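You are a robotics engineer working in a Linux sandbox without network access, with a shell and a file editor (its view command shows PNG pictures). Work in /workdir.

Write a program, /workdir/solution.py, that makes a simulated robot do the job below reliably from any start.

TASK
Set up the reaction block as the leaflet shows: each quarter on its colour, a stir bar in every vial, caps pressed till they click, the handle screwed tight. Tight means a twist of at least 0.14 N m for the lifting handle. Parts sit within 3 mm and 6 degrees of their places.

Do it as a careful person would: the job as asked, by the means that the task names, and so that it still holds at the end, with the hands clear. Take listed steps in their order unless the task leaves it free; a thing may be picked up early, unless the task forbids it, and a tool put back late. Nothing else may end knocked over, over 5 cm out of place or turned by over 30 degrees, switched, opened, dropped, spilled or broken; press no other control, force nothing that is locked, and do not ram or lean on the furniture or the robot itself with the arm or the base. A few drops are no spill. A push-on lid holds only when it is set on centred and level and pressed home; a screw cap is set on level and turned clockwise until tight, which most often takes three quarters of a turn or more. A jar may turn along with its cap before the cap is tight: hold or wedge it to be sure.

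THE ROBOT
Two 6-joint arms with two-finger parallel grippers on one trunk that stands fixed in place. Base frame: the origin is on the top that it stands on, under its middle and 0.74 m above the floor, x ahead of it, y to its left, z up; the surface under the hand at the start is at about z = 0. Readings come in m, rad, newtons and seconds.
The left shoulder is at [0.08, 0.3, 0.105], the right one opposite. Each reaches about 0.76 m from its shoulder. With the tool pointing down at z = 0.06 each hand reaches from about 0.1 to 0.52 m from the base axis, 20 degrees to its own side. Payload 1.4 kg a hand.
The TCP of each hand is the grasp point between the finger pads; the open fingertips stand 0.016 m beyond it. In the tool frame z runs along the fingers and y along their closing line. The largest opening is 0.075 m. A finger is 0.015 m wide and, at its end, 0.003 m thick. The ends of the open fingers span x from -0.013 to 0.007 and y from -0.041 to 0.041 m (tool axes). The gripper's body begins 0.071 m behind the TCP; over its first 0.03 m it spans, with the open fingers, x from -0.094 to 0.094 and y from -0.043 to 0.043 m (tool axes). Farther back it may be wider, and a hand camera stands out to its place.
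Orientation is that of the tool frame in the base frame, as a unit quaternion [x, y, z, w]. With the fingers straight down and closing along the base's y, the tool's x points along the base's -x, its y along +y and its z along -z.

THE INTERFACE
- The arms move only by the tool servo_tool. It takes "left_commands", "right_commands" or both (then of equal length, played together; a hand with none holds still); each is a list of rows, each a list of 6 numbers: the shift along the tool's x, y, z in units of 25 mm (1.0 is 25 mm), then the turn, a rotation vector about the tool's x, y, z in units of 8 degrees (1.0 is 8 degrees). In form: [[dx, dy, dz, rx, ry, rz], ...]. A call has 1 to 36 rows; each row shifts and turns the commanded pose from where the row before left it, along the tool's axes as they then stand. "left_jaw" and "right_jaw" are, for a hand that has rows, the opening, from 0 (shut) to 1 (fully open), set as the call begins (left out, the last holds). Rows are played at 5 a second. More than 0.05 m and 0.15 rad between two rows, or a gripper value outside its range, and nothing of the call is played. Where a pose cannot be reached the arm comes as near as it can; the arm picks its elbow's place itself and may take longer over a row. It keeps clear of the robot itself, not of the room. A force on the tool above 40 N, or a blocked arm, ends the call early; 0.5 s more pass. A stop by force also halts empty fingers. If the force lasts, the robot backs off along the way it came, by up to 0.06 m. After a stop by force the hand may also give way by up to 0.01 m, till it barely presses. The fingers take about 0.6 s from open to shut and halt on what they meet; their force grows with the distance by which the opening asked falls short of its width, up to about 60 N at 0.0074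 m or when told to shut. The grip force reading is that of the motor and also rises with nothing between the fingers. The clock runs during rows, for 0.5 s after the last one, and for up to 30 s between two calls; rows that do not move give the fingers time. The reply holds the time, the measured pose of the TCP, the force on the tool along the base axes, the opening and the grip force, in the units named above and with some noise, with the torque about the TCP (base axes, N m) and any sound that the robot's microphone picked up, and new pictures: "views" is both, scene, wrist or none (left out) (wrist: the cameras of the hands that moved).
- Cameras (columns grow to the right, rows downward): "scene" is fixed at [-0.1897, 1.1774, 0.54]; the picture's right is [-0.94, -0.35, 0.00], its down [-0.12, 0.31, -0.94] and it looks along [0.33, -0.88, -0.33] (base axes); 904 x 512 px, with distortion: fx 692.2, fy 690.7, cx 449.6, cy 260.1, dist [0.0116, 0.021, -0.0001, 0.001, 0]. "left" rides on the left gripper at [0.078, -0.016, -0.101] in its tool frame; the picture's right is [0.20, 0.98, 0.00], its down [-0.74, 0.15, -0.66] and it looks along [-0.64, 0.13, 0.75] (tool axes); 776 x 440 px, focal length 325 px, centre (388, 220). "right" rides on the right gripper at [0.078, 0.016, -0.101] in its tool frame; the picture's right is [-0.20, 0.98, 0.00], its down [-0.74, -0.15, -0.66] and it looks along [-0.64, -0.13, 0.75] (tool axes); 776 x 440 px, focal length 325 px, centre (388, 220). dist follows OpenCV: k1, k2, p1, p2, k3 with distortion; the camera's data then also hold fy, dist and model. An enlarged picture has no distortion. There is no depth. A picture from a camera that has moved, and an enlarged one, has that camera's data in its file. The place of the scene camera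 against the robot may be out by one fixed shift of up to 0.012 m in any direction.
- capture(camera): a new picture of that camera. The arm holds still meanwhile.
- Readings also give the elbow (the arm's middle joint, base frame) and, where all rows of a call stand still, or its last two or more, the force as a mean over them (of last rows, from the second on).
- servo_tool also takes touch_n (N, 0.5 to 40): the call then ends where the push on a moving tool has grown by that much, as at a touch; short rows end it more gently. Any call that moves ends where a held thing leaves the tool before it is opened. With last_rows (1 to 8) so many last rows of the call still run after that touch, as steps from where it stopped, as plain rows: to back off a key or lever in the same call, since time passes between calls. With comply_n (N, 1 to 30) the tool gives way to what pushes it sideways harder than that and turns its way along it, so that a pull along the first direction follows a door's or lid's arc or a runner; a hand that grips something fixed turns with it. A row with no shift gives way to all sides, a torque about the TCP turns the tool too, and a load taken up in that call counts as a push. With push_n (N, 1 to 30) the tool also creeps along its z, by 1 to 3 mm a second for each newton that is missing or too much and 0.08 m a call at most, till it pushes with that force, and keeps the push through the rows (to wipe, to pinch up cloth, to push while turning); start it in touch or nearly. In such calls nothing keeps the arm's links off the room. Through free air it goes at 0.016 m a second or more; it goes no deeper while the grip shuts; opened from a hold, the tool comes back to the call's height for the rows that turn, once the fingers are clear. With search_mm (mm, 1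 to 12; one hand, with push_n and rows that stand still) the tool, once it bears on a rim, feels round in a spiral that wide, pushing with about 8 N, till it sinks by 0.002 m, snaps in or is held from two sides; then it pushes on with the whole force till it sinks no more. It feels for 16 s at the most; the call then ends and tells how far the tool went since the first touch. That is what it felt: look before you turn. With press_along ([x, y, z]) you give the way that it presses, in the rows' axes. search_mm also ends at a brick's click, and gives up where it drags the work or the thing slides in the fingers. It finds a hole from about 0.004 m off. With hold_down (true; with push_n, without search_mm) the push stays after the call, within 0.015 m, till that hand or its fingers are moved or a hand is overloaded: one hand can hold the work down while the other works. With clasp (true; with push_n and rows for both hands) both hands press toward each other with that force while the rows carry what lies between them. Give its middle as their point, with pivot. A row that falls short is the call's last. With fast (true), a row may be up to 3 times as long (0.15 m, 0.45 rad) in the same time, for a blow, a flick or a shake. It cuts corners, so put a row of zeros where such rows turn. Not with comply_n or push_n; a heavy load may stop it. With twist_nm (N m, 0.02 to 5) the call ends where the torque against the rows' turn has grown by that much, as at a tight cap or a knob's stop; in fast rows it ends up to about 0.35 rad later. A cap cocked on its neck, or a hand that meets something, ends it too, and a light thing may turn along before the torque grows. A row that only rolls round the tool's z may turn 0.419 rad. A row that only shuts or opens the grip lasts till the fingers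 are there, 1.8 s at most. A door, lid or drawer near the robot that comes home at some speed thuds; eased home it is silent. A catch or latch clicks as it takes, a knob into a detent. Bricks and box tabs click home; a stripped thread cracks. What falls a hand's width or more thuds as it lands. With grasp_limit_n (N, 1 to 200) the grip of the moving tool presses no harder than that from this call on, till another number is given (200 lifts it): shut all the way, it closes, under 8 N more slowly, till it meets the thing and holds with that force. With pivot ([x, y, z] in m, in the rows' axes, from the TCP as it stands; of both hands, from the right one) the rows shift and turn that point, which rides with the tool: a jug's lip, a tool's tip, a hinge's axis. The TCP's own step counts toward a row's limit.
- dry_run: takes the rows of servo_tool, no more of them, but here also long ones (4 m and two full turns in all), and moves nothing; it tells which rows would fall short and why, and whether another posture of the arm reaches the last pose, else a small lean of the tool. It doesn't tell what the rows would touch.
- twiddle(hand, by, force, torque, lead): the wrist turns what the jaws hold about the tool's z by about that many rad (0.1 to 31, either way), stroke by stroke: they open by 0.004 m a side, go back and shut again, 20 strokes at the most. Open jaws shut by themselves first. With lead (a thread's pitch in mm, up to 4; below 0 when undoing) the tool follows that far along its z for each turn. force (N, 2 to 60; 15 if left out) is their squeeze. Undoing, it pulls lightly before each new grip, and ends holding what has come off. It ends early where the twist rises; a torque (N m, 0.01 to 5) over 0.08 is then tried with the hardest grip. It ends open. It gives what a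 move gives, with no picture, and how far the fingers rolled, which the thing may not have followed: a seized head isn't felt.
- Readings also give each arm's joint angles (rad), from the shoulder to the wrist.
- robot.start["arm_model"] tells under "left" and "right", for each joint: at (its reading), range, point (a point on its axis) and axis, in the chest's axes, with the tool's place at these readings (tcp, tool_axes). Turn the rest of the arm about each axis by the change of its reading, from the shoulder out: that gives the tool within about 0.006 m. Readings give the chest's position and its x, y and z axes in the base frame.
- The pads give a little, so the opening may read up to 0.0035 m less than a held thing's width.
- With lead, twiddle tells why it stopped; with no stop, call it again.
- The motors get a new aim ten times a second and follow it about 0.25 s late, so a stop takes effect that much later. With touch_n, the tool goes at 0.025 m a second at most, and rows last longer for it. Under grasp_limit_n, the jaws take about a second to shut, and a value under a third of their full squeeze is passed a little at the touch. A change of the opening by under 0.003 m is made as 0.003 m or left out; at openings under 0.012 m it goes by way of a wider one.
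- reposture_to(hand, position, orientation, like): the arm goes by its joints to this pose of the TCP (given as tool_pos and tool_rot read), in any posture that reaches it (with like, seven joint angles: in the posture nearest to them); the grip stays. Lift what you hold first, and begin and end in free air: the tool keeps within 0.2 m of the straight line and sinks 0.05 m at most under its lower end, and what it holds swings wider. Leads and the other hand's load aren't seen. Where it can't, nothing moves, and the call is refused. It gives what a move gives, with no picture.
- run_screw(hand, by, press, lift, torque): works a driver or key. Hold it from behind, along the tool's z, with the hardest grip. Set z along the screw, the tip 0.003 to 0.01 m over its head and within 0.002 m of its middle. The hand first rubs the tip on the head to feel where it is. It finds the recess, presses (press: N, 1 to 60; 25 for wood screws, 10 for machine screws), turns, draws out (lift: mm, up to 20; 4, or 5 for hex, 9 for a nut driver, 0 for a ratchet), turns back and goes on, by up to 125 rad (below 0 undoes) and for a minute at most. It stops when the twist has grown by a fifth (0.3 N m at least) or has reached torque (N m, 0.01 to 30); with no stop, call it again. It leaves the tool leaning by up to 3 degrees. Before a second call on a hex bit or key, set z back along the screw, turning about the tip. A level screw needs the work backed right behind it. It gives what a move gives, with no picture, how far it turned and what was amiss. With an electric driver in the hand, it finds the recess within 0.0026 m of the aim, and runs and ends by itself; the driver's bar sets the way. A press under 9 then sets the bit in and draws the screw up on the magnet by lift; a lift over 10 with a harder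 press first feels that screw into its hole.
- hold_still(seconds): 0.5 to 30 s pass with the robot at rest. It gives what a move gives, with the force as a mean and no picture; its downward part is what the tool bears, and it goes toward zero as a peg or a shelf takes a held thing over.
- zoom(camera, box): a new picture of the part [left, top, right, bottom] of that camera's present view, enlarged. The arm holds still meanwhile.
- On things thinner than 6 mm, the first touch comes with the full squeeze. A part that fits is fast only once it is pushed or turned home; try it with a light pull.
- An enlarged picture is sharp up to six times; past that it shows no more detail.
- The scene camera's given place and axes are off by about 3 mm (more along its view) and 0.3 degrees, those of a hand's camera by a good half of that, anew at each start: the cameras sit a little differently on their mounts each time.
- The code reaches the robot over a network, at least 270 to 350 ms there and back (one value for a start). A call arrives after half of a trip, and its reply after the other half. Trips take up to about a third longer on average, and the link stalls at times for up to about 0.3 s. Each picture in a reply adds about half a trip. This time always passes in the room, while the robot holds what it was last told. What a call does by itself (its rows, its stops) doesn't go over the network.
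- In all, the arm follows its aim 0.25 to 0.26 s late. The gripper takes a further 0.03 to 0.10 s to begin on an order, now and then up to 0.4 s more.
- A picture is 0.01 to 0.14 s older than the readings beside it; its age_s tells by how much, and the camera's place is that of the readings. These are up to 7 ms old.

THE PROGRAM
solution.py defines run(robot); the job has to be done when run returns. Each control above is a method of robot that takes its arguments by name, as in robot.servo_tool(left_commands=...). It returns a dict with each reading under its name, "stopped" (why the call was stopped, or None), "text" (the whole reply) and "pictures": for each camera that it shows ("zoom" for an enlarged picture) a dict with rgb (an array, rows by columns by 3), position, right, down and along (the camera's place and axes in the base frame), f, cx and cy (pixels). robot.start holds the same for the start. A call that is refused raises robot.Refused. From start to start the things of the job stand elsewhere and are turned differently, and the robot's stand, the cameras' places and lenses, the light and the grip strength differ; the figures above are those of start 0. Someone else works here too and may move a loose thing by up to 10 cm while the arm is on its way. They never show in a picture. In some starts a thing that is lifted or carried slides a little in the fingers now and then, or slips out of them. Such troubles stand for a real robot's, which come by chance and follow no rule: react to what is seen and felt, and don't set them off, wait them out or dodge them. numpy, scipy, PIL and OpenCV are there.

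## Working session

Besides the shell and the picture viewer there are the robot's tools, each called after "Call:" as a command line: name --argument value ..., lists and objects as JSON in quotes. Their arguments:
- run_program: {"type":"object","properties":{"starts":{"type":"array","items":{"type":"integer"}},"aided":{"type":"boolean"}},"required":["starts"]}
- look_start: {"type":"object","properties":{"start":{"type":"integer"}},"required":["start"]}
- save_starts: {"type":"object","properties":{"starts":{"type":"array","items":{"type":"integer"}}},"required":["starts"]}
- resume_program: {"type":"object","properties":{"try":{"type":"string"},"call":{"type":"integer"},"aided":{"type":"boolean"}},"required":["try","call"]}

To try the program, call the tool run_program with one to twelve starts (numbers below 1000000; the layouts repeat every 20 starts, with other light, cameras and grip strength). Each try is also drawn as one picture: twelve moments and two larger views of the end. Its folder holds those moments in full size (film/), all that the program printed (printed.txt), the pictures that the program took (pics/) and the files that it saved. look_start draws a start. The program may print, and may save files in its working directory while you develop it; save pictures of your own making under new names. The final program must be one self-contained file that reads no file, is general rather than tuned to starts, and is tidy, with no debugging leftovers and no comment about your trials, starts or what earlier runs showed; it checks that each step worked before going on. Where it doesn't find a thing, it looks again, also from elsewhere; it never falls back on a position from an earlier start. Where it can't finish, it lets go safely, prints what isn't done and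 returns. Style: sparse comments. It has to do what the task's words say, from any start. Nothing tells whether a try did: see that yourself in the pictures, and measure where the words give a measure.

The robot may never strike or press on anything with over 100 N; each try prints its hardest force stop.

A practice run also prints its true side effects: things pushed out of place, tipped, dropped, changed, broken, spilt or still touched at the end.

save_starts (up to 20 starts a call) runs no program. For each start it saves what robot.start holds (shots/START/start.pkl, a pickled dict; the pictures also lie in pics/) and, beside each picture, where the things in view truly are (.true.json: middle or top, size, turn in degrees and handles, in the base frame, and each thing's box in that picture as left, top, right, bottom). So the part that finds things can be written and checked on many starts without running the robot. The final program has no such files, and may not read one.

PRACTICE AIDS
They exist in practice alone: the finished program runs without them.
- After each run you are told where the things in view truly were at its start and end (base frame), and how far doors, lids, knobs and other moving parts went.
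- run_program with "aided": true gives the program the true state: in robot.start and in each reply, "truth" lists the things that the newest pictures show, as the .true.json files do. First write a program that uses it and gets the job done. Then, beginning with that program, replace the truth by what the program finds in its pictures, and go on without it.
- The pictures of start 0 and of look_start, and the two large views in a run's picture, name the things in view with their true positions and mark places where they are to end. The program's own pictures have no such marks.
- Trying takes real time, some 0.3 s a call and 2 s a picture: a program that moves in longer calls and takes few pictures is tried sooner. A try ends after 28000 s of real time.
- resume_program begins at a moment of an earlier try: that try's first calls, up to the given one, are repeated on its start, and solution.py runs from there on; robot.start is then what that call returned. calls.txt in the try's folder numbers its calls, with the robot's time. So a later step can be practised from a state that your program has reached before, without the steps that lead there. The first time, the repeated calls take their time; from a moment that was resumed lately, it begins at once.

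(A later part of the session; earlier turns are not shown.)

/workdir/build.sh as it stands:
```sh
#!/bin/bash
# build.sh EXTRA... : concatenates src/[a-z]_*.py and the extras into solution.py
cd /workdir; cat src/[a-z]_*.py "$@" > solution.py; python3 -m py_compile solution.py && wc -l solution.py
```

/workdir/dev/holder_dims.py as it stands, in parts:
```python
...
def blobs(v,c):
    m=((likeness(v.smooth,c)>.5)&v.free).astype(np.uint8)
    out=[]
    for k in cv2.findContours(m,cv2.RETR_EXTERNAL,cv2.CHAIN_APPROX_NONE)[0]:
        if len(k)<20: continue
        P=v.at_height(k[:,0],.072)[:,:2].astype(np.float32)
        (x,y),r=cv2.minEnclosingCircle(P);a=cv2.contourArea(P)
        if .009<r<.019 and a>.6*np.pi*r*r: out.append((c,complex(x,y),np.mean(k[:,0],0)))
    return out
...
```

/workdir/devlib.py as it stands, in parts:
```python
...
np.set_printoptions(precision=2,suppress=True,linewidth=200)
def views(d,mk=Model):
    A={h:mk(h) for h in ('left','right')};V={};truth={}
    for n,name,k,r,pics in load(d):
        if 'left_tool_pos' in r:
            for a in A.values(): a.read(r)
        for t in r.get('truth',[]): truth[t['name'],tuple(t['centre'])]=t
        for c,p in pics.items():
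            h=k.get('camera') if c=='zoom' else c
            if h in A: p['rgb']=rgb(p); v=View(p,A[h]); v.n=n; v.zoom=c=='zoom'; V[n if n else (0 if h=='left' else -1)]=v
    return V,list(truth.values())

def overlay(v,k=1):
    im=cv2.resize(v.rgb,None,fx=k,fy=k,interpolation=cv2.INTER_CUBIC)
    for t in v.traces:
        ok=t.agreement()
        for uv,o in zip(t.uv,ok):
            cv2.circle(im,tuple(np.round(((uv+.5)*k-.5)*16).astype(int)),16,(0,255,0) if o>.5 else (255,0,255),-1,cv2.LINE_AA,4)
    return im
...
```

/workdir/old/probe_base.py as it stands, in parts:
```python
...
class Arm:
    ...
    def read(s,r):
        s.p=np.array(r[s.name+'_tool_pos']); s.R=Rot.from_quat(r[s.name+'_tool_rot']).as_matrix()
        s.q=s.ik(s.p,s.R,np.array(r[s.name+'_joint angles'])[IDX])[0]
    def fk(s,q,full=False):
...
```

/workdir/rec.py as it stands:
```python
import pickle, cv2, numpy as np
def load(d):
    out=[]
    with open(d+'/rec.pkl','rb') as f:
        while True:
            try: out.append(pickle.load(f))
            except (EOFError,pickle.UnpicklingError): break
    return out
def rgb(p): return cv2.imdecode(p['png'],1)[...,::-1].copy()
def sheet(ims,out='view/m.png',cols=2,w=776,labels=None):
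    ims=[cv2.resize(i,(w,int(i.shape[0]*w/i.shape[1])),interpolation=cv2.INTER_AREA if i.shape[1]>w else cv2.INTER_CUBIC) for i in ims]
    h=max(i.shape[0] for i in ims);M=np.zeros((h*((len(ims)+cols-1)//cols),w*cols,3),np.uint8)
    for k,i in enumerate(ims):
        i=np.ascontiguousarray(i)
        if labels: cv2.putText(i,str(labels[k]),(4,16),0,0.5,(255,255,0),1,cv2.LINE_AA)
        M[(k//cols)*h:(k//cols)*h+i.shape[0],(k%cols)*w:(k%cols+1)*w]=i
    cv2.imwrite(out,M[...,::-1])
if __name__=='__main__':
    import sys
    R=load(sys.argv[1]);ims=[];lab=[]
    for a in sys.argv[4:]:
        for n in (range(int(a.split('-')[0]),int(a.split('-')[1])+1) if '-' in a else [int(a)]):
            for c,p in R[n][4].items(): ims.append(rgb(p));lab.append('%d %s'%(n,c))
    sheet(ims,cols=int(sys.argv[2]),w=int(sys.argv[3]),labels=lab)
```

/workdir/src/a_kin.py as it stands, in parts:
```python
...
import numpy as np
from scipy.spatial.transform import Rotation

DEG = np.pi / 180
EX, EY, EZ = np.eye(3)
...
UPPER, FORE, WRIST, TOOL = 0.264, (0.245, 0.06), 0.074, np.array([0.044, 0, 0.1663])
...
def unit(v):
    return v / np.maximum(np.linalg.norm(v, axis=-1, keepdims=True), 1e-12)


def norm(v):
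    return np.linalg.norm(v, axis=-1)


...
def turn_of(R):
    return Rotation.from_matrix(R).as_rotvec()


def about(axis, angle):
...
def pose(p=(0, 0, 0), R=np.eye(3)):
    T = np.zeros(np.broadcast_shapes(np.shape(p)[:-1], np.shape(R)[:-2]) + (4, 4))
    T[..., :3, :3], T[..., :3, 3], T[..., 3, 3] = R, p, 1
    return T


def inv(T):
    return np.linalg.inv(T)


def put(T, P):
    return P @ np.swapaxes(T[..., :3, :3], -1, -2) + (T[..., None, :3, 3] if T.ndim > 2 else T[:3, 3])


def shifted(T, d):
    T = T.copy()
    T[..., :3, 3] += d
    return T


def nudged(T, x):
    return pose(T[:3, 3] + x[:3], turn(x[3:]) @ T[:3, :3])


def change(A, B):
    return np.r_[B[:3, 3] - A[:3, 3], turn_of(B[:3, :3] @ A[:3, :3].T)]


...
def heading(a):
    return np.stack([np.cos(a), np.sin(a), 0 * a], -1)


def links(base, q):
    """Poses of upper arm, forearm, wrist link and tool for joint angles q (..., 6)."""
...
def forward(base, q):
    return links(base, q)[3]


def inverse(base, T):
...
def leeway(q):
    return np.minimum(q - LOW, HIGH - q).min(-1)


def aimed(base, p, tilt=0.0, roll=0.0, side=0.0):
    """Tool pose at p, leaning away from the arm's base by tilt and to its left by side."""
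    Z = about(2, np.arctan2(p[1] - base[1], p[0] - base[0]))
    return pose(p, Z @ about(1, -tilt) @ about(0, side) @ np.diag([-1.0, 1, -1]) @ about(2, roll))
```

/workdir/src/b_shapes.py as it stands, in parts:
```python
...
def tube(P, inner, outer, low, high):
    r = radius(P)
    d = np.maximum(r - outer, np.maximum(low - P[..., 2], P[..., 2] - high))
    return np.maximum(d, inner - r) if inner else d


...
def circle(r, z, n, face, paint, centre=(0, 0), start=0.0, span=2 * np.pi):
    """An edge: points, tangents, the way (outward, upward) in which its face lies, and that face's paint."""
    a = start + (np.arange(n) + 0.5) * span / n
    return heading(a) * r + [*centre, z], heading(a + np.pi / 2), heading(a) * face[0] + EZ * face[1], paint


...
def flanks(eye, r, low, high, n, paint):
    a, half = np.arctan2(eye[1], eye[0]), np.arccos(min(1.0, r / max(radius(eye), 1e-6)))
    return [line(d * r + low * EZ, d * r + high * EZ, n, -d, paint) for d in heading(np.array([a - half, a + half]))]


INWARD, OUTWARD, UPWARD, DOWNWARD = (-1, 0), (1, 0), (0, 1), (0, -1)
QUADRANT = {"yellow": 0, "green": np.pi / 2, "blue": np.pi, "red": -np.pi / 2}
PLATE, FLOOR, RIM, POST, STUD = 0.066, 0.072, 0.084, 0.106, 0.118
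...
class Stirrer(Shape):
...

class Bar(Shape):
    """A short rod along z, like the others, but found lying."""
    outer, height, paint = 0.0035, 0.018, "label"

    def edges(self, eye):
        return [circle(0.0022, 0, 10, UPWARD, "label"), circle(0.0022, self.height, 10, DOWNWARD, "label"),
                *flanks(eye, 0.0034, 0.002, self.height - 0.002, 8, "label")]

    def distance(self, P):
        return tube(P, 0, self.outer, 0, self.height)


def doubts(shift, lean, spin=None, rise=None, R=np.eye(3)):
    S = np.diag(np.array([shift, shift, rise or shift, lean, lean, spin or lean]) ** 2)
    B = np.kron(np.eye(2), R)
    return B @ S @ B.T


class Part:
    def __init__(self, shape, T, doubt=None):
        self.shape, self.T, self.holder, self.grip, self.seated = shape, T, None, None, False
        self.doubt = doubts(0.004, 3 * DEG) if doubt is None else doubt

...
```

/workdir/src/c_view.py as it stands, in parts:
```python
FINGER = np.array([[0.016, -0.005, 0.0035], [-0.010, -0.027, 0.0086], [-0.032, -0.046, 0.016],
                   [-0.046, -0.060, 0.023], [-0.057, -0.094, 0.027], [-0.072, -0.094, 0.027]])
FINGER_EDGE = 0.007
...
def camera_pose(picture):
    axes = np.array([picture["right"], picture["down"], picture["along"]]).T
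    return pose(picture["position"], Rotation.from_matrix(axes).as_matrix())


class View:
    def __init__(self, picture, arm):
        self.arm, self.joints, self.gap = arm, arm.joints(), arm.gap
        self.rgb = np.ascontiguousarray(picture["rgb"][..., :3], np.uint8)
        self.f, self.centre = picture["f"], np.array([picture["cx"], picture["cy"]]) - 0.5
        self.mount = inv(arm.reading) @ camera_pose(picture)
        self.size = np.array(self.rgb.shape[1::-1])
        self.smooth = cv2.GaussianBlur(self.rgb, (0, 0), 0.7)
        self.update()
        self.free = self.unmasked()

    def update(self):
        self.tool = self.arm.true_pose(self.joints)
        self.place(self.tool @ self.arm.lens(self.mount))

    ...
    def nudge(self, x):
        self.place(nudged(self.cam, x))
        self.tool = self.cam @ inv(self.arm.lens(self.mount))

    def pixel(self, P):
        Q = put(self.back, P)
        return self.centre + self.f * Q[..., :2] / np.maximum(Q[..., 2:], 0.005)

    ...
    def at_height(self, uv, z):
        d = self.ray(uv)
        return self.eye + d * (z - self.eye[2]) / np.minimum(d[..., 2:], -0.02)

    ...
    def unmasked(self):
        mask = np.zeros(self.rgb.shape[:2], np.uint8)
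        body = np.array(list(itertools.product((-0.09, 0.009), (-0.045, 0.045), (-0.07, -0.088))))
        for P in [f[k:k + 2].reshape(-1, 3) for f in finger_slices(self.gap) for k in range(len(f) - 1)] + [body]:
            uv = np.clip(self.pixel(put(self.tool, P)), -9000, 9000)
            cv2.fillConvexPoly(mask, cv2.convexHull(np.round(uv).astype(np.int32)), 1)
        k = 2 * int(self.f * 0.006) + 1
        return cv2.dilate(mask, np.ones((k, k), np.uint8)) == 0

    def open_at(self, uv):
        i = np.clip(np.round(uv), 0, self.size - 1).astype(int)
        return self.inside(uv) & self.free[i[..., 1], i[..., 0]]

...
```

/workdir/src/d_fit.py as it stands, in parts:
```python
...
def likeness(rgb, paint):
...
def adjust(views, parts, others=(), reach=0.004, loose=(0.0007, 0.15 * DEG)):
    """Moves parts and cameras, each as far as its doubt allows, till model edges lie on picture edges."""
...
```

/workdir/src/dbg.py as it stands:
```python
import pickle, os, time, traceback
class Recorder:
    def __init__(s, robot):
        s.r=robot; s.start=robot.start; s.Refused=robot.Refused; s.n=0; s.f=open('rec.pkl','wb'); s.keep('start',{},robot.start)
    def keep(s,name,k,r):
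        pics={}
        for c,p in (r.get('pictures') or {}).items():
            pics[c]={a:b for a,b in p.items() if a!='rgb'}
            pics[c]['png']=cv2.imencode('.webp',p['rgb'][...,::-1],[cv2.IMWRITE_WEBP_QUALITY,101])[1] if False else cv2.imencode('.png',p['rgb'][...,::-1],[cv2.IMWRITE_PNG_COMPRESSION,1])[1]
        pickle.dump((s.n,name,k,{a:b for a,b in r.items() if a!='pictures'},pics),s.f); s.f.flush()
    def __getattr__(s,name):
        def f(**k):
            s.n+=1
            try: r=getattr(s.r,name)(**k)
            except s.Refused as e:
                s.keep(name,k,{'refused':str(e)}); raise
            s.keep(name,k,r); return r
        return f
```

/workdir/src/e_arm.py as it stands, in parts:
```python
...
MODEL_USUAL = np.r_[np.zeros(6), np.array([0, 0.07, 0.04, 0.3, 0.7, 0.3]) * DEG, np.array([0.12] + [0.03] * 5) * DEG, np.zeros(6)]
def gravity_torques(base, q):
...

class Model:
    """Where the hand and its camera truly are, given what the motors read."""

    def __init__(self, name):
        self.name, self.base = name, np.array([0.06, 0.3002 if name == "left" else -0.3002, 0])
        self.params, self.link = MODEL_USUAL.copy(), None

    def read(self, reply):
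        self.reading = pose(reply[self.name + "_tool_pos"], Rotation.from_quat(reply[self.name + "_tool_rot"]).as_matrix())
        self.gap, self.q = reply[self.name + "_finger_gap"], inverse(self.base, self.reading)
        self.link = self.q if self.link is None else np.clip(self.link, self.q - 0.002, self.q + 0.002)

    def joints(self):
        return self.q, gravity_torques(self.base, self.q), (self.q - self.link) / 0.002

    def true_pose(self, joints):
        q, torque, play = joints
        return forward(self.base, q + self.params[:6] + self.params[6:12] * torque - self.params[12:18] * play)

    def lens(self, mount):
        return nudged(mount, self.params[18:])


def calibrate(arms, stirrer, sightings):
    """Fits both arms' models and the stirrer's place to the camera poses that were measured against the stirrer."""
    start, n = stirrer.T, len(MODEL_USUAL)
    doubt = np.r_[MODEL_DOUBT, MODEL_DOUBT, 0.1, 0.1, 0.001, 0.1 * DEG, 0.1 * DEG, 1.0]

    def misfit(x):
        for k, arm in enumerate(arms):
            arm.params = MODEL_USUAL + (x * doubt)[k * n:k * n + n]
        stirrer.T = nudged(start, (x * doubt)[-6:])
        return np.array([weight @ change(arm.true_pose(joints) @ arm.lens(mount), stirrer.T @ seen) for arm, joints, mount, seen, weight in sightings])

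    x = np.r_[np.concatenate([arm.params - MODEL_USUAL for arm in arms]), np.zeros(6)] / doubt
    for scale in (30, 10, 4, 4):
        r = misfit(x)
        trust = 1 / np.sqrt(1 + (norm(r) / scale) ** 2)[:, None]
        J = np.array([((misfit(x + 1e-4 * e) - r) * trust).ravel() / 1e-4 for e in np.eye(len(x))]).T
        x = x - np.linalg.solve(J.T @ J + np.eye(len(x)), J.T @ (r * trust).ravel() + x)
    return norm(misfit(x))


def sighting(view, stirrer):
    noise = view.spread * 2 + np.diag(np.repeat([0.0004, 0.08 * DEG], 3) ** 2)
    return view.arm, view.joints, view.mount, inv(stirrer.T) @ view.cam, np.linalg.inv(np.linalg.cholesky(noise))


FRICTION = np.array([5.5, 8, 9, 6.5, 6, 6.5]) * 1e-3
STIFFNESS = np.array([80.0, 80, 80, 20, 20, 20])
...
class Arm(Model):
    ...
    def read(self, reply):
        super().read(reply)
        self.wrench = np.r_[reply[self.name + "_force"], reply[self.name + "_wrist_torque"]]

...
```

```bash
cd /workdir && python3 - <<'E'
from devlib import *
R=load('runs/006_start6')
for n,name,k,r,pics in R[:12]:
    print(n,name,{a:b for a,b in k.items() if 'comm' not in a},{c:(rgb(p).shape,p['f'],p['cx'],p['cy']) for c,p in pics.items()})
r=R[1][3];print(r['left_joint angles'],r['left_tool_pos'],r['left_finger_gap'])
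E=[]
for n,name,k,r,pics in R:
    if 'left_tool_pos' in r:
        for h,s in (('left',1),('right',-1)):
            a=np.array(r[h+'_joint angles']);q=np.array([-s*a[0],a[1],a[3],a[4],s*(a[5]-np.pi/2),-s*a[6]])
            m=Model(h);m.read(r);E.append(change(forward(m.base,q),m.reading))
E=np.array(E)*1e3;print(E[::2].mean(0),E[::2].std(0));print(E[1::2].mean(0),E[1::2].std(0))
E
cat > dev/cover.py <<'E'
import sys;sys.path.insert(0,'/workdir')
from devlib import *
st=pickle.load(open('shots/0/start.pkl','rb'))
def cover(name,S):
    m=Model(name);m.read(st);mount=inv(m.reading)@camera_pose(st['pictures'][name]);sg=1 if name=='left' else -1
    X,Y=np.meshgrid(np.arange(.62,.08,-.02),np.arange(.66,-.66,-.02),indexing='ij');P=np.stack([X,Y,0*X+.02],-1).reshape(-1,3);N=np.zeros(len(P),int)
    for r,az,z,t,roll in S:
        T=aimed(m.base,m.base+r*heading(np.array(az*sg*DEG))+z*EZ,t*DEG,roll*sg*DEG);q=inverse(m.base,T)
        m.q=m.link=q;m.reading=T;c=T@mount;p=dict(st['pictures'][name],position=c[:3,3],right=c[:3,0],down=c[:3,1],along=c[:3,2]);v=View(p,m)
        ok=np.ones(len(P),bool)
        for d in (EX*.02,-EX*.02,EY*.02,-EY*.02,EZ*.04): ok&=v.open_at(v.pixel(P+d))
        N+=ok&(norm(P-v.eye)<.42)
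        print(r,az,z,t,roll,'leeway %.2f'%leeway(q),v.eye)
    return N.reshape(X.shape)
S=eval(sys.argv[1])
A=cover('left',S);B=cover('right',S)
for x,a in zip(np.arange(.62,.08,-.02),A+B): print('%.2f'%x,''.join(str(min(k,9)) if k else '.' for k in a))
print('     '+''.join('|' if abs(round(y*100))%10==0 else ' ' for y in np.arange(.66,-.66,-.02)))
E
python3 dev/cover.py "[(.3,35,.19,10,0),(.18,50,.18,5,0),(.22,30,.19,0,-90),(.22,0,.19,0,90),(.18,0,.18,5,0),(.3,-5,.19,10,0),(.18,-45,.18,5,0),(.3,-45,.19,10,0)]"
```

```text
0 start {} {'scene': ((512, 904, 3), 692.2, 449.6, 260.1), 'right': ((440, 776, 3), 325.4, 388.0, 220.0), 'left': ((440, 776, 3), 325.4, 388.0, 220.0)}
1 servo_tool {} {}
2 servo_tool {'views': 'wrist'} {'left': ((440, 776, 3), 325.4, 388.0, 220.0)}
3 servo_tool {'views': 'wrist'} {'left': ((440, 776, 3), 325.4, 388.0, 220.0)}
4 servo_tool {} {}
5 servo_tool {'views': 'wrist'} {'right': ((440, 776, 3), 325.4, 388.0, 220.0)}
6 servo_tool {'views': 'wrist'} {'right': ((440, 776, 3), 325.4, 388.0, 220.0)}
7 servo_tool {'views': 'wrist'} {'left': ((440, 776, 3), 325.4, 388.0, 220.0)}
8 zoom {'camera': 'left', 'box': [267, 26, 513, 165]} {'zoom': ((440, 776, 3), 1026.6, 381.7, 612.7)}
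9 servo_tool {'views': 'wrist'} {'left': ((440, 776, 3), 325.4, 388.0, 220.0)}
10 zoom {'camera': 'left', 'box': [286, 41, 496, 160]} {'zoom': ((440, 776, 3), 1202.6, 376.9, 661.6)}
11 servo_tool {'views': 'wrist'} {'left': ((440, 776, 3), 325.4, 388.0, 220.0)}
[0.0, 0.145, 0.0, 1.484, 1.433, 1.571, -0.002] [0.3418, 0.2999, 0.1693] 0.0749
[ 0.02 -0.25 -0.05 -0.15 -0.09 -0.29] [0.2  0.22 0.26 0.99 1.32 1.03]
[-0.02  0.28 -0.1   0.57 -0.04  0.09] [0.19 0.15 0.19 1.21 1.24 0.89]
0.3 35 0.19 10 0 leeway 0.11 [0.24 0.41 0.27]
0.18 50 0.18 5 0 leeway 0.05 [0.13 0.36 0.27]
0.22 30 0.19 0 -90 leeway -0.05 [0.3  0.35 0.29]
0.22 0 0.19 0 90 leeway -0.05 [0.26 0.38 0.29]
0.18 0 0.18 5 0 leeway 0.05 [0.15 0.28 0.27]
0.3 -5 0.19 10 0 leeway 0.11 [0.27 0.27 0.27]
0.18 -45 0.18 5 0 leeway 0.05 [0.12 0.22 0.27]
0.3 -45 0.19 10 0 leeway 0.11 [0.2  0.14 0.27]
0.3 35 0.19 10 0 leeway 0.11 [ 0.24 -0.41  0.27]
0.18 50 0.18 5 0 leeway 0.05 [ 0.13 -0.36  0.27]
0.22 30 0.19 0 -90 leeway -0.05 [ 0.3  -0.35  0.29]
0.22 0 0.19 0 90 leeway -0.05 [ 0.26 -0.38  0.29]
0.18 0 0.18 5 0 leeway 0.05 [ 0.15 -0.28  0.27]
0.3 -5 0.19 10 0 leeway 0.11 [ 0.26 -0.27  0.27]
0.18 -45 0.18 5 0 leeway 0.05 [ 0.11 -0.22  0.27]
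0.3 -45 0.19 10 0 leeway 0.11 [ 0.19 -0.14  0.27]
0.62 ..................................................................
0.60 ...................111............................................
0.58 ...............111111111...................111111111..............
0.56 ...........111122322211.....................112223221111..........
0.54 ..........1111113332222.....11.......11.....2222333111111.........
0.52 ....11...1221112333222322112111.....1112111222223332111221...11...
0.50 ...1111.111221123333333222221111111111122222333233321122211..111..
0.48 .1111111111222134434433221221111323111122222334434431222111111111.
0.46 .11111221113344443344332122211233433211222223344335444321112111111
0.44 122222322133344443455443222322333433322322234455434444333122322222
0.42 122223322233344554455442223354333433325332224455445544333122332222
0.40 222223332233335455455432233455533233555433223455455453333223332222
0.38 122223344233334455444432233555443234455533223454455443333244332222
0.36 112332344433324454443232333444444444444433323234445442333444423321
0.34 112334334443112333333222334444344444344443322233333331134444343321
0.32 123334433333112323333233244444444444344444233233332321133333443331
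0.30 122244443323322323333333344444424442444434333333332322332334444222
0.28 222233344223332123333333444455533333555444433333332123332243333222
0.26 222333333333332112333333444333432223433344433333321133333323333322
0.24 222233333333332111233322333333322222333333322333211123333332333322
0.22 22222433333333221.1112112222222112112222222112111.1223333333332222
0.20 11133233333321111.111111222232111.111232222111111.1111333333323311
0.18 12222223222221111111111.2222333222223332222.1111111111222223222222
0.16 122111222222111111211111122233222222223222211111211111122222211121
0.14 111122222222.11111121111121222222222222212111112111111.22222222121
0.12 .1122222222..11111122111111.22222222222.11111122111111..2222222211
0.10 1112222222...11111122211111111222222211111111222111111..1222222211
        |    |    |    |    |    |    |    |    |    |    |    |    |  
```

```bash
cd /workdir && python3 - <<'E'
import re
def sub(f,a,b,n=1):
    s=open(f).read();assert a in s,(f,a);open(f,'w').write(s.replace(a,b) if n==0 else s.replace(a,b,n))
sub('src/b_shapes.py','''class Bar(Shape):
    """A short rod along z, like the others, but found lying."""
    outer, height, paint = 0.0035, 0.018, "label"

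    def edges(self, eye):
        return [circle(0.0022, 0, 10, UPWARD, "label"), circle(0.0022, self.height, 10, DOWNWARD, "label"),
                *flanks(eye, 0.0034, 0.002, self.height - 0.002, 8, "label")]

    def distance(self, P):
        return tube(P, 0, self.outer, 0, self.height)
''','''class Bar(Shape):
    """A short rod along y, with the origin in its middle."""
    outer, thick, symmetric, paint = 0.009, 0.0035, False, "label"

    def edges(self, eye):
        R = about(0, -np.pi / 2)
        rod = [circle(0.0022, -self.outer, 10, UPWARD, "label"), circle(0.0022, self.outer, 10, DOWNWARD, "label"),
               *flanks(eye @ R, 0.0034, -0.007, 0.007, 8, "label")]
        return [(P @ R.T, along @ R.T, face @ R.T, paint) for P, along, face, paint in rod]

    def distance(self, P):
        return tube(P[..., [2, 0, 1]], 0, self.thick, -self.outer, self.outer)


class Post(Shape):
    def __init__(self, outer, height):
        self.outer, self.height = outer, height
        super().__init__()

    def distance(self, P):
        return tube(P, 0, self.outer, 0, self.height)
''')
sub('src/c_view.py','''        self.arm, self.joints, self.gap = arm, arm.joints(), arm.gap
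        self.rgb = np.ascontiguousarray(picture["rgb"][..., :3], np.uint8)
        self.f, self.centre = picture["f"], np.array([picture["cx"], picture["cy"]]) - 0.5
        self.mount = inv(arm.reading) @ camera_pose(picture)
        self.size = np.array(self.rgb.shape[1::-1])
        self.smooth = cv2.GaussianBlur(self.rgb, (0, 0), 0.7)
''','''        arm.note(camera_pose(picture) @ inv(arm.mount))
        self.arm, self.joints, self.gap = arm, arm.joints(), arm.gap
        self.f, self.centre = picture["f"], np.array([picture["cx"], picture["cy"]]) - 0.5
        self.size = np.array(picture["rgb"].shape[1::-1])
        balanced = picture["rgb"][..., :3].astype(np.float32) * arm.balance
        self.smooth = np.clip(cv2.GaussianBlur(balanced, (0, 0), 0.7) + 0.5, 0, 255).astype(np.uint8)
''')
sub('src/c_view.py','self.arm.lens(self.mount)','self.arm.lens',0)
sub('src/c_view.py','np.zeros(self.rgb.shape[:2], np.uint8)','np.zeros(self.smooth.shape[:2], np.uint8)')
s=open('src/e_arm.py').read()
a=s.index('class Model:');b=s.index('def calibrate');c=s.index('FRICTION = ')
s=s[:a]+'''class Model:
    """Where the hand and its camera truly are, given what the motors read."""

    def __init__(self, name, start):
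        self.name, self.side = name, 1 if name == "left" else -1
        self.base = np.array([0.06, 0.3002 * self.side, 0])
        self.params, self.link, self.drift, self.balance = MODEL_USUAL.copy(), None, np.zeros(6), np.ones(3, np.float32)
        self.read(start)
        picture = start["pictures"][name]
        self.mount, self.optics = inv(forward(self.base, self.q)) @ camera_pose(picture), (picture["f"], picture["cx"], picture["cy"])
        view = View(picture, self)
        fingers = np.median(view.smooth[cv2.erode(np.uint8(~view.free), np.ones((15, 15))) > 0], axis=0) + 1
        self.balance = np.float32(fingers.mean() / fingers)

    def read(self, reply):
        a = np.array(reply[self.name + "_joint angles"])
        q = [-self.side * a[0], a[1], a[3], a[4], self.side * (a[5] - np.pi / 2), -self.side * a[6]]
        self.note(pose(reply[self.name + "_tool_pos"], forward(self.base, q)[:3, :3]))
        self.gap = reply[self.name + "_finger_gap"]
        self.wrench = np.r_[reply[self.name + "_force"], reply[self.name + "_wrist_torque"]]

    def note(self, reading):
        self.q = inverse(self.base, reading)
        self.link = self.q if self.link is None else np.clip(self.link, self.q - 0.002, self.q + 0.002)

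    def joints(self):
        return self.q, gravity_torques(self.base, self.q), (self.q - self.link) / 0.002

    def true_angles(self, joints):
        q, torque, play = joints
        return q + self.params[:6] + self.params[6:12] * torque - self.params[12:18] * play + self.drift

    def true_pose(self, joints):
        return forward(self.base, self.true_angles(joints))

    @property
    def angles(self):
        return self.true_angles(self.joints())

    @property
    def tool(self):
        return forward(self.base, self.angles)

    @property
    def lens(self):
        return nudged(self.mount, self.params[18:])


'''+s[b:c].replace('arm.lens(mount)','arm.lens').replace('joints, mount, seen','joints, seen').replace('view.joints, view.mount, ','view.joints, ')+'''FRICTION = np.array([4.7, 8.5, 9.2, 6.5, 4, 4.7]) * 1e-3
LEAST_MOVE = np.array([0.8, 0.8, 0.9, 1.3, 1.8, 4]) * 1e-3
OPEN = 0.075


class Arm(Model):
    """Moves along paths of true joint angles, and learns how far its joints trail their commands."""

    def __init__(self, cell, name):
        super().__init__(name, cell.robot.start)
        self.cell, self.held, self.jaw = cell, None, OPEN
        self.command, self.sag, self.friction = self.q.copy(), np.array([0, 0, -0.002, 0, 0, 0]), FRICTION.copy()

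    def motor_angles(self, q):
        return q - self.params[:6] - self.params[6:12] * gravity_torques(self.base, q - self.params[:6]) - self.drift

    def play(self, commands, jaw=None, **options):
        if jaw is not None:
            self.jaw, options[self.name + "_jaw"] = jaw, float(np.clip(jaw / OPEN, 0, 1))
        for k in range(0, len(commands), 36):
            steps = forward(self.base, np.vstack([self.command, commands[k:k + 36]]))
            rows = [[*map(float, np.r_[D[:3, 3] / 0.025, turn_of(D[:3, :3]) / (8 * DEG)])] for D in inv(steps[:-1]) @ steps[1:]]
            reply = self.cell.call("servo_tool", **{self.name + "_commands": rows}, **options)
            self.command = commands[k:k + 36][-1]
            if reply["stopped"]:
                self.command = self.q + self.sag
                break
        return reply

    def follow(self, path, step=0.035, still=0, free=True, **options):
        path = np.vstack([self.angles, path])
        tools = forward(self.base, path)
        turns = Rotation.from_matrix(inv(tools[:-1])[:, :3, :3] @ tools[1:, :3, :3]).magnitude()
        effort = np.maximum.reduce([norm(np.diff(tools[:, :3, 3], axis=0)), turns * 0.28, abs(np.diff(path, axis=0)).max(1) * 0.28])
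        time = np.r_[0, np.cumsum(effort + 1e-9)]
        ticks = np.linspace(0, time[-1], int(time[-1] / step) + 2)
        path = np.array([np.interp(ticks, time, column) for column in path.T]).T
        commands, command, rest, sense = [], self.command, path[0], np.zeros(6)
        for q in path[1:]:
            moves = abs(q - rest) > LEAST_MOVE
            sense, rest = np.where(moves, np.sign(q - rest), sense), np.where(moves, q, rest)
            command = np.where(moves, self.motor_angles(q) + self.sag + sense * (self.friction + self.params[12:18]), command)
            commands.append(command)
        reply = self.play(np.array(commands + commands[-1:] * still), **options)
        if free:
            self.learn(sense)
        return reply

    def learn(self, sense):
        trail = self.command - self.q - self.sag
        self.command = self.command - (trail - np.clip(trail, -2.5 * FRICTION, 2.5 * FRICTION))
        surplus = np.clip(trail - sense * self.friction, -0.006, 0.006) * abs(sense)
        self.sag += 0.5 * surplus
        self.friction = np.clip(self.friction + 0.15 * sense * surplus, 0.5 * FRICTION, 2 * FRICTION)


'''
open('src/e_arm.py','w').write(s)
E
cat > src/f_room.py <<'E'
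def grid(*axes):
    return np.array(list(itertools.product(*axes)), float)


def finger_points():
    points = []
    for z in np.array([16, 13, 10, 6, 2, -3, -8, -14, -21, -29, -38, -47, -57, -71]) * 1e-3:
        back, thick = (np.interp(-z, -FINGER[:, 0], FINGER[:, k]) for k in (1, 2))
        points += [grid(np.linspace(back, FINGER_EDGE, 2 + int((FINGER_EDGE - back) / (0.006 - z / 7))), (0, thick), [z])]
    return np.vstack(points)


def barrel(r, centres, R=np.eye(3), n=8):
    return (np.array(centres)[:, None] + r * heading(np.arange(n) * 2 * np.pi / n) @ R.T).reshape(-1, 3)


FINGER_POINTS = finger_points()
BODY_POINTS = np.vstack([grid(np.linspace(-0.094, 0.009, 8), np.linspace(-0.043, 0.043, 7), [-0.071]),
                         grid(np.linspace(-0.094, 0.009, 4), (-0.043, 0.043), [-0.09]),
                         barrel(0.03, [[-0.044, 0, z] for z in (-0.115, -0.14, -0.165, -0.19)])])
CAMERA_POINTS = np.vstack([grid((0.064, 0.079, 0.094), (-0.031, -0.016, 0), (-0.087, -0.102, -0.118)), grid((0.025, 0.045), (-0.02, 0), (-0.095, -0.115))])
WRIST_POINTS = np.vstack([grid((0.013, 0.05, 0.1), (-0.03, 0.03), (0.03, 0.1)), barrel(0.035, [[0, -0.035, 0], [0, 0.035, 0]], about(0, np.pi / 2), 6)])
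FORE_POINTS = barrel(0.032, [[x, 0, 0.06] for x in (0.06, 0.11, 0.16, 0.2)], about(1, np.pi / 2), 6)
FAR = 0.03


def hand_points(arm, gap):
    finger = FINGER_POINTS + EY * gap / 2
    return np.vstack([finger, finger * [1, -1, 1], BODY_POINTS, CAMERA_POINTS * [1, arm.side, 1]])


def skin(shape):
    P = np.vstack([e[0] for eye in heading(np.arange(3.0)) for e in shape.edges(eye)])
    return P[np.unique(np.round(P / 0.005), axis=0, return_index=True)[1]]


class Room:
    """Everything known to stand about, and the ways between."""

    def __init__(self):
        self.parts = []
        self.fixtures = [Part(Post(0.06, 0.6), pose())] + [Part(Post(0.05, 0.15), pose([0.06, y, 0])) for y in (-0.3, 0.3)]

    def obstacles(self, skip=()):
        return [p for p in self.parts + self.fixtures if p not in skip and not p.holder]

    def distance(self, P, skip=(), floor=0.006):
        """How far each set of points (..., n, 3) keeps from everything, counted up to FAR."""
        sets = P.reshape((-1,) + P.shape[-2:])
        low, high = sets.min(1), sets.max(1)
        out = np.minimum(low[:, 2] - floor, FAR)
        for part in self.obstacles(skip):
            middle, reach = put(part.T, part.shape.middle), part.shape.bound + FAR
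            rows = np.flatnonzero((norm(np.clip(middle, low, high) - middle) < reach) & (out > -0.004))
            if len(rows):
                D = sets[rows] - middle
                i, j = np.nonzero(np.einsum("ijk,ijk->ij", D, D) < reach ** 2)
                np.minimum.at(out, rows[i], part.shape.distance(D[i, j] @ part.T[:3, :3] + part.shape.middle))
        return out.reshape(P.shape[:-2])

    def clearance(self, arm, q, gap, load=None, skip=(), floor=0.006):
        upper, fore, wrist, tool = links(arm.base, q)
        hand = hand_points(arm, gap) if load is None else np.vstack([hand_points(arm, gap), load])
        hand = put(tool, hand)
        own = put(inv(upper), hand[..., ::3, :])
        own = tube(own, 0, 0.04, 0, UPPER).min(-1)
        return np.minimum(own, self.distance(np.concatenate([hand, put(wrist, WRIST_POINTS), put(fore, FORE_POINTS)], -2), skip, floor))

    def route(self, arm, goal, gap):
        """A path to the goal: straight in joint space or, if need be, with the shoulder raised on the way."""
        start, best = arm.angles, (-np.inf, None)
        load = put(arm.held.grip, skin(arm.held.shape)) if arm.held else None
        for first, last in ((0, 0), (0.12, 0.12), (0.25, 0), (0, 0.25), (0.25, 0.25), (0.45, 0.2), (0.2, 0.45), (0.45, 0.45), (0.7, 0.7)):
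            corners = np.array([start, start, goal, goal])
            corners[1:3, 1] -= first, last
            path = np.vstack([np.linspace(a, b, 2 + int(abs(b - a).max() / 0.03)) for a, b in zip(corners, corners[1:])])
            clear = self.clearance(arm, path, gap, load)
            run = np.r_[0, np.cumsum(norm(np.diff(forward(arm.base, path)[:, :3, 3], axis=0)))]
            wanted = np.minimum(0.02, np.minimum(min(clear[0], 0.006) + 0.15 * run, min(clear[-1], 0.006) + 0.15 * (run[-1] - run)))
            best = max(best, ((clear - wanted).min(), path), key=lambda b: b[0])
            if best[0] > -0.0015:
                break
        return best[1] if best[0] > -0.008 else None


E
cat > src/g_find.py <<'E'
def outlines(view, paint):
    mask = np.uint8((likeness(view.smooth, paint) > 0.5) & view.free)
    return [c[:, 0].astype(float) for c in cv2.findContours(mask, cv2.RETR_EXTERNAL, cv2.CHAIN_APPROX_NONE)[0] if len(c) >= 16]


def find_dots(view):
    """The holder's pose from three or four of its colour dots, with their places in its frame and in the picture."""
    options = []
    for paint, angle in QUADRANT.items():
        options.append([None])
        for outline in outlines(view, paint):
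            P = np.float32(view.at_height(outline, FLOOR)[:, :2])
            centre, r = cv2.minEnclosingCircle(P)
            if 0.009 < r < 0.02 and cv2.contourArea(P) > 0.45 * np.pi * r * r:
                options[-1].append((0.036 * np.exp(1j * (angle + np.pi / 4)), complex(*centre)))
    best = (0.009, None)
    for dots in itertools.product(*options):
        if sum(d is not None for d in dots) >= 3:
            own, seen = np.array([d for d in dots if d]).T
            spin, centre = np.polyfit(own, seen, 1)
            error = abs(own * spin + centre - seen).max() + 0.003 * (4 - len(own))
            if error < best[0] and 0.72 < abs(spin) < 1.35:
                own, seen = (np.c_[z.real, z.imag, [FLOOR] * len(z)] for z in (own, seen))
                best = error, (pose([centre.real, centre.imag, 0], about(2, np.angle(spin))), own, view.pixel(seen))
    return best[1]


def measure_camera(view, stirrer):
    """Places the view's camera against the holder, however far it was off. Tells whether that worked."""
    found = find_dots(view)
    if found is None:
        return False
    P, start = put(stirrer.T, found[1]), view.cam

    def misfit(x):
        view.place(nudged(start, x))
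        return np.r_[(view.pixel(P) - found[2]).ravel() / (0.004 * view.f), x / np.repeat([0.02, 0.07], 3)]

    view.place(nudged(start, least_squares(misfit, np.zeros(6), x_scale=0.01).x))
    view.nudge(np.zeros(6))
    for reach in (0.004, 0.0015):
        adjust([view], [stirrer], reach=reach, loose=(0.02, 0.1))
    return stirrer.match > 0.55 and stirrer.points > 80


E
sed -i 's/^from scipy.spatial.transform import Rotation/from scipy.optimize import least_squares\nfrom scipy.spatial.transform import Rotation/' src/a_kin.py
cat > src/h_cell.py <<'E'
class Trouble(Exception):
    pass


# Places from which each hand looks over the table: radius, azimuth, height, tilt, roll.
SURVEY = [(0.3, -3, 0.19, 12, 0), (0.3, -45, 0.2, 14, 0), (0.17, -42, 0.18, 7, 0), (0.2, 0, 0.175, 2, 90), (0.16, 0, 0.175, 5, 0),
          (0.2, 25, 0.175, 2, -90), (0.3, 35, 0.19, 12, 0), (0.17, 50, 0.18, 7, 0)]
PARK = (0.2, 40, 0.21, 18, 0)
SIGHT = np.array([-0.42, 0.1, 0.9])


def stance(arm, r, azimuth, z, tilt, roll):
    p = arm.base + r * heading(np.array(arm.side * azimuth * DEG)) + z * EZ
    return inverse(arm.base, aimed(arm.base, p, tilt * DEG, arm.side * roll * DEG))


class Cell(Room):
    """The robot in its room: moving, looking, and learning its own errors."""

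    def __init__(self, robot):
        super().__init__()
        self.robot, self.stirrer, self.views = robot, None, []
        self.arms = [Arm(self, "left"), Arm(self, "right")]

    def call(self, name, **arguments):
        reply = getattr(self.robot, name)(**arguments)
        if "left_tool_pos" in reply:
            for arm in self.arms:
                arm.read(reply)
        return reply

    def travel(self, arm, goal, jaw=None, **options):
        for other in self.arms:
            if other is not arm and abs(other.angles - stance(other, *PARK))[0] > 0.3 and self.stirrer:
                self.move(other, stance(other, *PARK))
        self.move(arm, goal, jaw, **options)

    def move(self, arm, goal, jaw=None, **options):
        path = self.route(arm, goal, max(arm.gap, jaw or 0))
        if path is None:
            raise Trouble("no clear way")
        arm.follow(path, jaw=jaw, **options)
        if norm(arm.tool[:3, 3] - forward(arm.base, goal)[:3, 3]) > 0.02:
            raise Trouble("the arm fell short")

    def look(self, arm, points=None):
        """A picture from the hand, enlarged round the points if they are given."""
        if points is not None:
            f, cx, cy = arm.optics
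            Q = put(inv(arm.tool @ arm.lens), points)
            uv, size = Q[:, :2] / np.maximum(Q[:, 2:], 0.01) * f + [cx, cy], 2 * np.array([cx, cy])
            low, high = np.clip(uv.min(0), 0, size), np.clip(uv.max(0), 0, size)
            span = size * max(((high - low) / size).max(), 0.2)
            if span[0] < 0.9 * size[0]:
                corner = np.clip((low + high - span) / 2, 0, size - span)
                box = [int(x) for x in np.r_[corner, corner + span]]
                return View(self.call("zoom", camera=arm.name, box=box)["pictures"]["zoom"], arm)
        return View(self.call("capture", camera=arm.name)["pictures"][arm.name], arm)

    def viewpoints(self, arm, target, distances, margin):
        """Joint angles at which the hand's camera has the target well in sight, and the camera's places."""
        ways = grid(np.arange(0, 56, 5) * DEG, np.array([-80, -40, 0, 40, 80]) * DEG, np.array([-18, 0, 18]) * DEG, distances)
        tools = aimed(arm.base, target, *ways.T[:3])
        sight = arm.mount[:3, 3] + ways[:, 3:] * SIGHT * [1, arm.side, 1]
        tools = shifted(tools, -np.einsum("nij,nj->ni", tools[:, :3, :3], sight))
        q, eyes = inverse(arm.base, tools), (tools @ arm.mount)[:, :3, 3]
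        keep = (leeway(q) > 0.09) & (unit(eyes - target)[:, 2] > 0.42)
        keep[keep] = self.clearance(arm, q[keep], OPEN) >= margin
        return q[keep], eyes[keep]

    def survey(self):
        self.views = []
        for arm in self.arms:
            for place in SURVEY:
                self.travel(arm, stance(arm, *place), OPEN)
                self.views.append(self.look(arm))

    def find_stirrer(self):
        found = [(view.arm, dots[0]) for view in self.views for dots in [find_dots(view)] if dots]
        if not found:
            raise Trouble("the stirrer was not found")
        spots = np.array([T[:3, 3] for _, T in found])
        T = found[norm(spots[:, None] - spots).sum(1).argmin()][1]
        self.stirrer = Part(Stirrer(), T, doubts(1e-7, 1e-7))
        self.parts.append(self.stirrer)

    def learn_arms(self):
        stirrer, sightings = self.stirrer, []
        for arm in self.arms:
            tried, count = [], 0
            while count < 5 and len(tried) < 10:
                middle = put(stirrer.T, EZ * FLOOR)
                q, eyes = self.viewpoints(arm, middle, (0.22, 0.26) if count else (0.29, 0.33), 0.025 if count else FAR)
                if not len(q):
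                    break
                novelty = norm((q[:, None] - np.reshape(tried, (-1, 6))) * [1, 2, 2, 1, 1, 0.5]).min(1, initial=9)
                steep = unit(eyes - middle)[:, 2]
                tried.append(q[(novelty + steep if count else np.minimum(novelty, 0.5) + steep - abs(q[:, 4:]).sum(1)).argmax()])
                self.travel(arm, tried[-1])
                view = self.look(arm, middle + barrel(0.075, [0 * EZ]) if count else None)
                good = measure_camera(view, stirrer)
                log('cal', arm.name, good, stirrer.match, stirrer.points, tried[-1])
                if good:
                    sightings.append(sighting(view, stirrer))
                    count += 1
                    if count in (1, 3, 5):
                        log(calibrate(self.arms, stirrer, sightings))
            if count < 3:
                raise Trouble("the holder could not be measured")
        for view in self.views:
            view.update()


E
cat >> src/dbg.py <<'E'
def log(*a):
    with np.printoptions(precision=3,suppress=True,linewidth=200), open('log.txt','a') as f: print('[%d %.0f cpu%.0f]'%(REC.n,REC.clock,time.process_time()),*[round(float(x),4) if isinstance(x,(float,np.floating)) else x for x in a],file=f)
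E
sed -i "s/s.r=robot; s.start/globals()['REC']=s; s.clock=0; s.r=robot; s.start/; s/s.keep(name,k,r); return r/s.clock=r.get('clock',s.clock); s.keep(name,k,r); return r/" src/dbg.py
cat > dev/x_survey.py <<'E'
def run(robot):
    robot=Recorder(robot);c=Cell(robot)
    try:
        c.survey();c.find_stirrer();log(c.stirrer.T[:3,3]);c.learn_arms()
        pickle.dump(([a.params for a in c.arms],c.stirrer.T),open('cal.pkl','wb'))
        for a in c.arms: log(a.sag*1e3,a.friction*1e3,np.degrees(a.params[:6]))
    except Exception: log(traceback.format_exc());print('FAILED')
E
python3 - <<'E'
s=open('/workdir/devlib.py').read()
a=s.index('def views');b=s.index('def overlay')
s=s[:a]+'''def log(*a): print(*a)
def start_of(R):
    st=dict(R[0][3]);st['pictures']={c:dict(p,rgb=rgb(p)) for c,p in R[0][4].items()};return st
def views(d,only=None,cal=True):
    import os
    R=load(d);st=start_of(R);A={h:Model(h,st) for h in ('left','right')};V={};truth={}
    if cal and os.path.exists(d+'/cal.pkl'):
        for a,p in zip(A.values(),pickle.load(open(d+'/cal.pkl','rb'))[0]): a.params=p
    for n,name,k,r,pics in R[1:]:
        if 'left_tool_pos' in r:
            for a in A.values(): a.read(r)
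        for t in r.get('truth',[]): truth[t['name'],tuple(t['centre'])]=t
        for c,p in pics.items():
            h=k.get('camera') if c=='zoom' else c
            if h in A and (only is None or n in only): v=View(dict(p,rgb=rgb(p)),A[h]); v.n=n; v.zoom=c=='zoom'; V[n]=v
    return V,list(truth.values())

'''+s[b:].replace('v.rgb','v.smooth')
open('/workdir/devlib.py','w').write(s)
E
python3 - <<'E'
from devlib import *
import time
class Fake:
    start=pickle.load(open('/workdir/shots/0/start.pkl','rb'))
c=Cell(Fake);print([a.balance for a in c.arms],len(hand_points(c.arms[0],.05)))
a=c.arms[0]
for p in SURVEY+[PARK]:
    q=stance(a,*p);t=time.time();r=c.route(a,q,OPEN);print(p,'%.2f'%leeway(q),c.clearance(a,q[None],OPEN)*1e3,len(r),'%.2f'%(time.time()-t));a.note(forward(a.base,q))
for xy in ((.2,-.035),(.2,.17),(.365,-.035),(.365,.17)):
    c.parts=[Part(Stirrer(),pose([*xy,0]))]
    for a in c.arms:
        t=time.time();print(xy,a.name,len(c.viewpoints(a,np.array([*xy,FLOOR]),(.22,.26),.025)[0]),len(c.viewpoints(a,np.array([*xy,FLOOR]),(.29,.33),FAR)[0]),'%.2f'%(time.time()-t))
E
```

```text
[array([1.02, 1.02, 0.96], dtype=float32), array([1.02, 1.02, 0.97], dtype=float32)] 479
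(0.3, -3, 0.19, 12, 0) 0.15 [30.] 17 0.00
(0.3, -45, 0.2, 14, 0) 0.14 [30.] 30 0.00
(0.17, -42, 0.18, 7, 0) 0.06 [30.] 20 0.00
(0.2, 0, 0.175, 2, 90) 0.02 [30.] 50 0.01
(0.16, 0, 0.175, 5, 0) 0.04 [30.] 50 0.00
(0.2, 25, 0.175, 2, -90) 0.02 [30.] 50 0.00
(0.3, 35, 0.19, 12, 0) 0.15 [30.] 50 0.00
(0.17, 50, 0.18, 7, 0) 0.06 [30.] 20 0.00
(0.2, 40, 0.21, 18, 0) 0.12 [30.] 11 0.00
(0.2, -0.035) left 97 71 0.06
(0.2, -0.035) right 123 58 0.05
(0.2, 0.17) left 37 0 0.01
(0.2, 0.17) right 85 57 0.05
(0.365, -0.035) left 168 151 0.05
(0.365, -0.035) right 189 153 0.06
(0.365, 0.17) left 199 123 0.05
(0.365, 0.17) right 95 116 0.04
```

```bash
cd /workdir && cat > ed.py <<'E'
def sub(f,a,b,n=1):
    f='/workdir/'+f;s=open(f).read();assert a in s,(f,a);open(f,'w').write(s.replace(a,b) if n==0 else s.replace(a,b,n))
def cut(f,a,b,new):
    f='/workdir/'+f;s=open(f).read();i=s.index(a);j=s.index(b,i+1) if b else len(s);open(f,'w').write(s[:i]+new+s[j:])
E
python3 - <<'E'
from ed import *
sub('src/f_room.py','        self.parts = []\n','        self.parts, self.ground = [], 0.105\n')
sub('src/f_room.py','floor=0.006','floor=None',0)
sub('src/f_room.py','low[:, 2] - floor, FAR','low[:, 2] - (self.ground if floor is None else floor), FAR')
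sub('src/h_cell.py','(0.2, 0, 0.175, 2, 90)','(0.2, 0, 0.175, 4, 90)')
sub('src/h_cell.py','(0.2, 25, 0.175, 2, -90)','(0.2, 25, 0.175, 4, -90)')
sub('src/h_cell.py','distances, margin):','distances, margin, floor=None):')
sub('src/h_cell.py','(leeway(q) > 0.09)','(arm.leeway(q) > 0.02)')
sub('src/h_cell.py','q[keep], OPEN) >= margin','q[keep], OPEN, floor=floor) >= margin')
sub('src/h_cell.py','self.viewpoints(arm, middle, (0.22, 0.26) if count else (0.29, 0.33), 0.025 if count else FAR)','self.viewpoints(arm, middle, (0.22, 0.26, 0.3), 0.025, 0.1 if count else 0.135)')
sub('src/e_arm.py','''    def play(self''','''    def leeway(self, q):
        return leeway(q - self.params[:6]) - 0.02

    def play(self''')
E
cat >> dev/x_survey.py <<'E'
    try:
        if abs(robot.start['pictures']['scene']['position'][0]+.1897)<1e-3:
            a=c.arms[0];D=[]
            for t in (-30,-15,0,20,40):
              for roll in (0,50,90):
                for z in (.015,.06,.12):
                    Ts=np.array([aimed(a.base,a.base+r*heading(np.array(.5))+z*EZ,t*DEG,roll*DEG) for r in np.arange(.27,.04,-.007)])
                    steps=np.concatenate([forward(a.base,a.command)[None],Ts])
                    rows=[[*map(float,np.r_[M[:3,3]/.025,turn_of(M[:3,:3])/(8*DEG)])] for M in inv(steps[:-1])@steps[1:]]
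                    try: D.append((t,roll,z,Ts,robot.dry_run(left_commands=rows)['text']))
                    except robot.Refused as e: D.append((t,roll,z,Ts,'REF '+str(e)))
            pickle.dump(D,open('dry.pkl','wb'))
    except Exception: log(traceback.format_exc())
E
./build.sh src/dbg.py dev/x_survey.py
```

```text
974 solution.py
```

Call:
run_program --starts '[0,14]' --aided true

```text
start 0: the program ran to its end; ended at 127 s after 98 calls; force stops 0; side effects: none; picture: runs/008_start0/film.png
truly, at the start (base frame, m): round stirrer middle [0.219, 0.023, 0.059], turned -89.0 degrees; insulating ring middle [0.378, 0.38, 0.019], turned 174.0 degrees; red quarter block middle [0.366, 0.207, 0.023], turned -11.0 degrees; glass vial middle [0.391, -0.124, 0.037], turned -117.0 degrees; yellow quarter block middle [0.186, 0.416, 0.023], turned -96.0 degrees; glass vial middle [0.199, -0.431, 0.031], turned -9.0 degrees; green quarter block middle [0.19, 0.19, 0.023], turned -90.0 degrees; glass vial middle [0.291, -0.43, 0.031], turned 143.0 degrees; blue quarter block middle [0.243, 0.304, 0.023], turned -95.0 degrees; glass vial middle [0.232, -0.351, 0.037], turned -89.0 degrees; temperature probe middle [0.264, 0.159, 0.056], turned -90.0 degrees; vial cap middle [0.224, -0.166, 0.012], turned 123.0 degrees; vial cap middle [0.135, -0.245, 0.011], turned -152.0 degrees; lifting handle middle [0.265, 0.23, 0.043], turned -90.0 degrees; block board middle [0.27, 0.28, 0.018], turned -90.0 degrees; vial board middle [0.27, -0.24, 0.007], turned -90.0 degrees
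truly, at the end (base frame, m): round stirrer middle [0.219, 0.023, 0.059], turned -89.0 degrees; insulating ring middle [0.378, 0.38, 0.019], turned 174.0 degrees; red quarter block middle [0.366, 0.207, 0.023], turned -11.0 degrees; glass vial middle [0.391, -0.124, 0.037], turned -117.0 degrees; short stir bar middle [0.185, -0.135, 0.018], turned -90.0 degrees; yellow quarter block middle [0.186, 0.416, 0.023], turned -96.0 degrees; glass vial middle [0.199, -0.431, 0.031], turned -9.0 degrees; short stir bar middle [0.185, -0.205, 0.018], turned -90.0 degrees; green quarter block middle [0.19, 0.19, 0.023], turned -90.0 degrees; glass vial middle [0.291, -0.43, 0.031], turned 143.0 degrees; short stir bar middle [0.185, -0.275, 0.018], turned -90.0 degrees; blue quarter block middle [0.243, 0.304, 0.023], turned -95.0 degrees; short stir bar middle [0.185, -0.345, 0.018], turned -90.0 degrees; temperature probe middle [0.264, 0.159, 0.056], turned -90.0 degrees; vial cap middle [0.24, -0.097, 0.012], turned -141.0 degrees; vial cap middle [0.224, -0.166, 0.012], turned 123.0 degrees

start 14: the program ran to its end; ended at 114 s after 53 calls; force stops 0; side effects: none; picture: runs/008_start14/film.png
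truly, at the start (base frame, m): round stirrer middle [0.365, 0.026, 0.059], turned 83.0 degrees; insulating ring middle [0.442, 0.422, 0.019], turned 69.0 degrees; red quarter block middle [0.45, 0.2, 0.023], turned -90.0 degrees; glass vial middle [0.426, -0.122, 0.037], turned 176.0 degrees; yellow quarter block middle [0.274, 0.421, 0.023], turned -59.0 degrees; glass vial middle [0.33, -0.213, 0.037], turned 98.0 degrees; short stir bar middle [0.285, -0.205, 0.018], turned -90.0 degrees; green quarter block middle [0.29, 0.19, 0.023], turned -90.0 degrees; glass vial middle [0.409, -0.34, 0.037], turned -22.0 degrees; short stir bar middle [0.285, -0.275, 0.018], turned -90.0 degrees; blue quarter block middle [0.285, 0.285, 0.023], turned -90.0 degrees; glass vial middle [0.259, -0.419, 0.031], turned 83.0 degrees; short stir bar middle [0.285, -0.345, 0.018], turned -90.0 degrees; temperature probe middle [0.364, 0.159, 0.056], turned -90.0 degrees; vial cap middle [0.371, -0.104, 0.012], turned -80.0 degrees; vial cap middle [0.504, -0.242, 0.011], turned 155.0 degrees
truly, at the end (base frame, m): round stirrer middle [0.365, 0.026, 0.059], turned 83.0 degrees; insulating ring middle [0.442, 0.422, 0.019], turned 69.0 degrees; red quarter block middle [0.45, 0.2, 0.023], turned -90.0 degrees; glass vial middle [0.426, -0.122, 0.037], turned 176.0 degrees; short stir bar middle [0.285, -0.135, 0.018], turned -90.0 degrees; yellow quarter block middle [0.274, 0.421, 0.023], turned -59.0 degrees; glass vial middle [0.33, -0.213, 0.037], turned 98.0 degrees; short stir bar middle [0.285, -0.205, 0.018], turned -90.0 degrees; green quarter block middle [0.29, 0.19, 0.023], turned -90.0 degrees; glass vial middle [0.409, -0.34, 0.037], turned -22.0 degrees;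 short stir bar middle [0.285, -0.275, 0.018], turned -90.0 degrees; blue quarter block middle [0.285, 0.285, 0.023], turned -90.0 degrees; glass vial middle [0.259, -0.419, 0.031], turned 83.0 degrees; short stir bar middle [0.285, -0.345, 0.018], turned -90.0 degrees; temperature probe middle [0.364, 0.159, 0.056], turned -90.0 degrees; vial cap middle [0.371, -0.104, 0.012], turned -80.0 degrees
```

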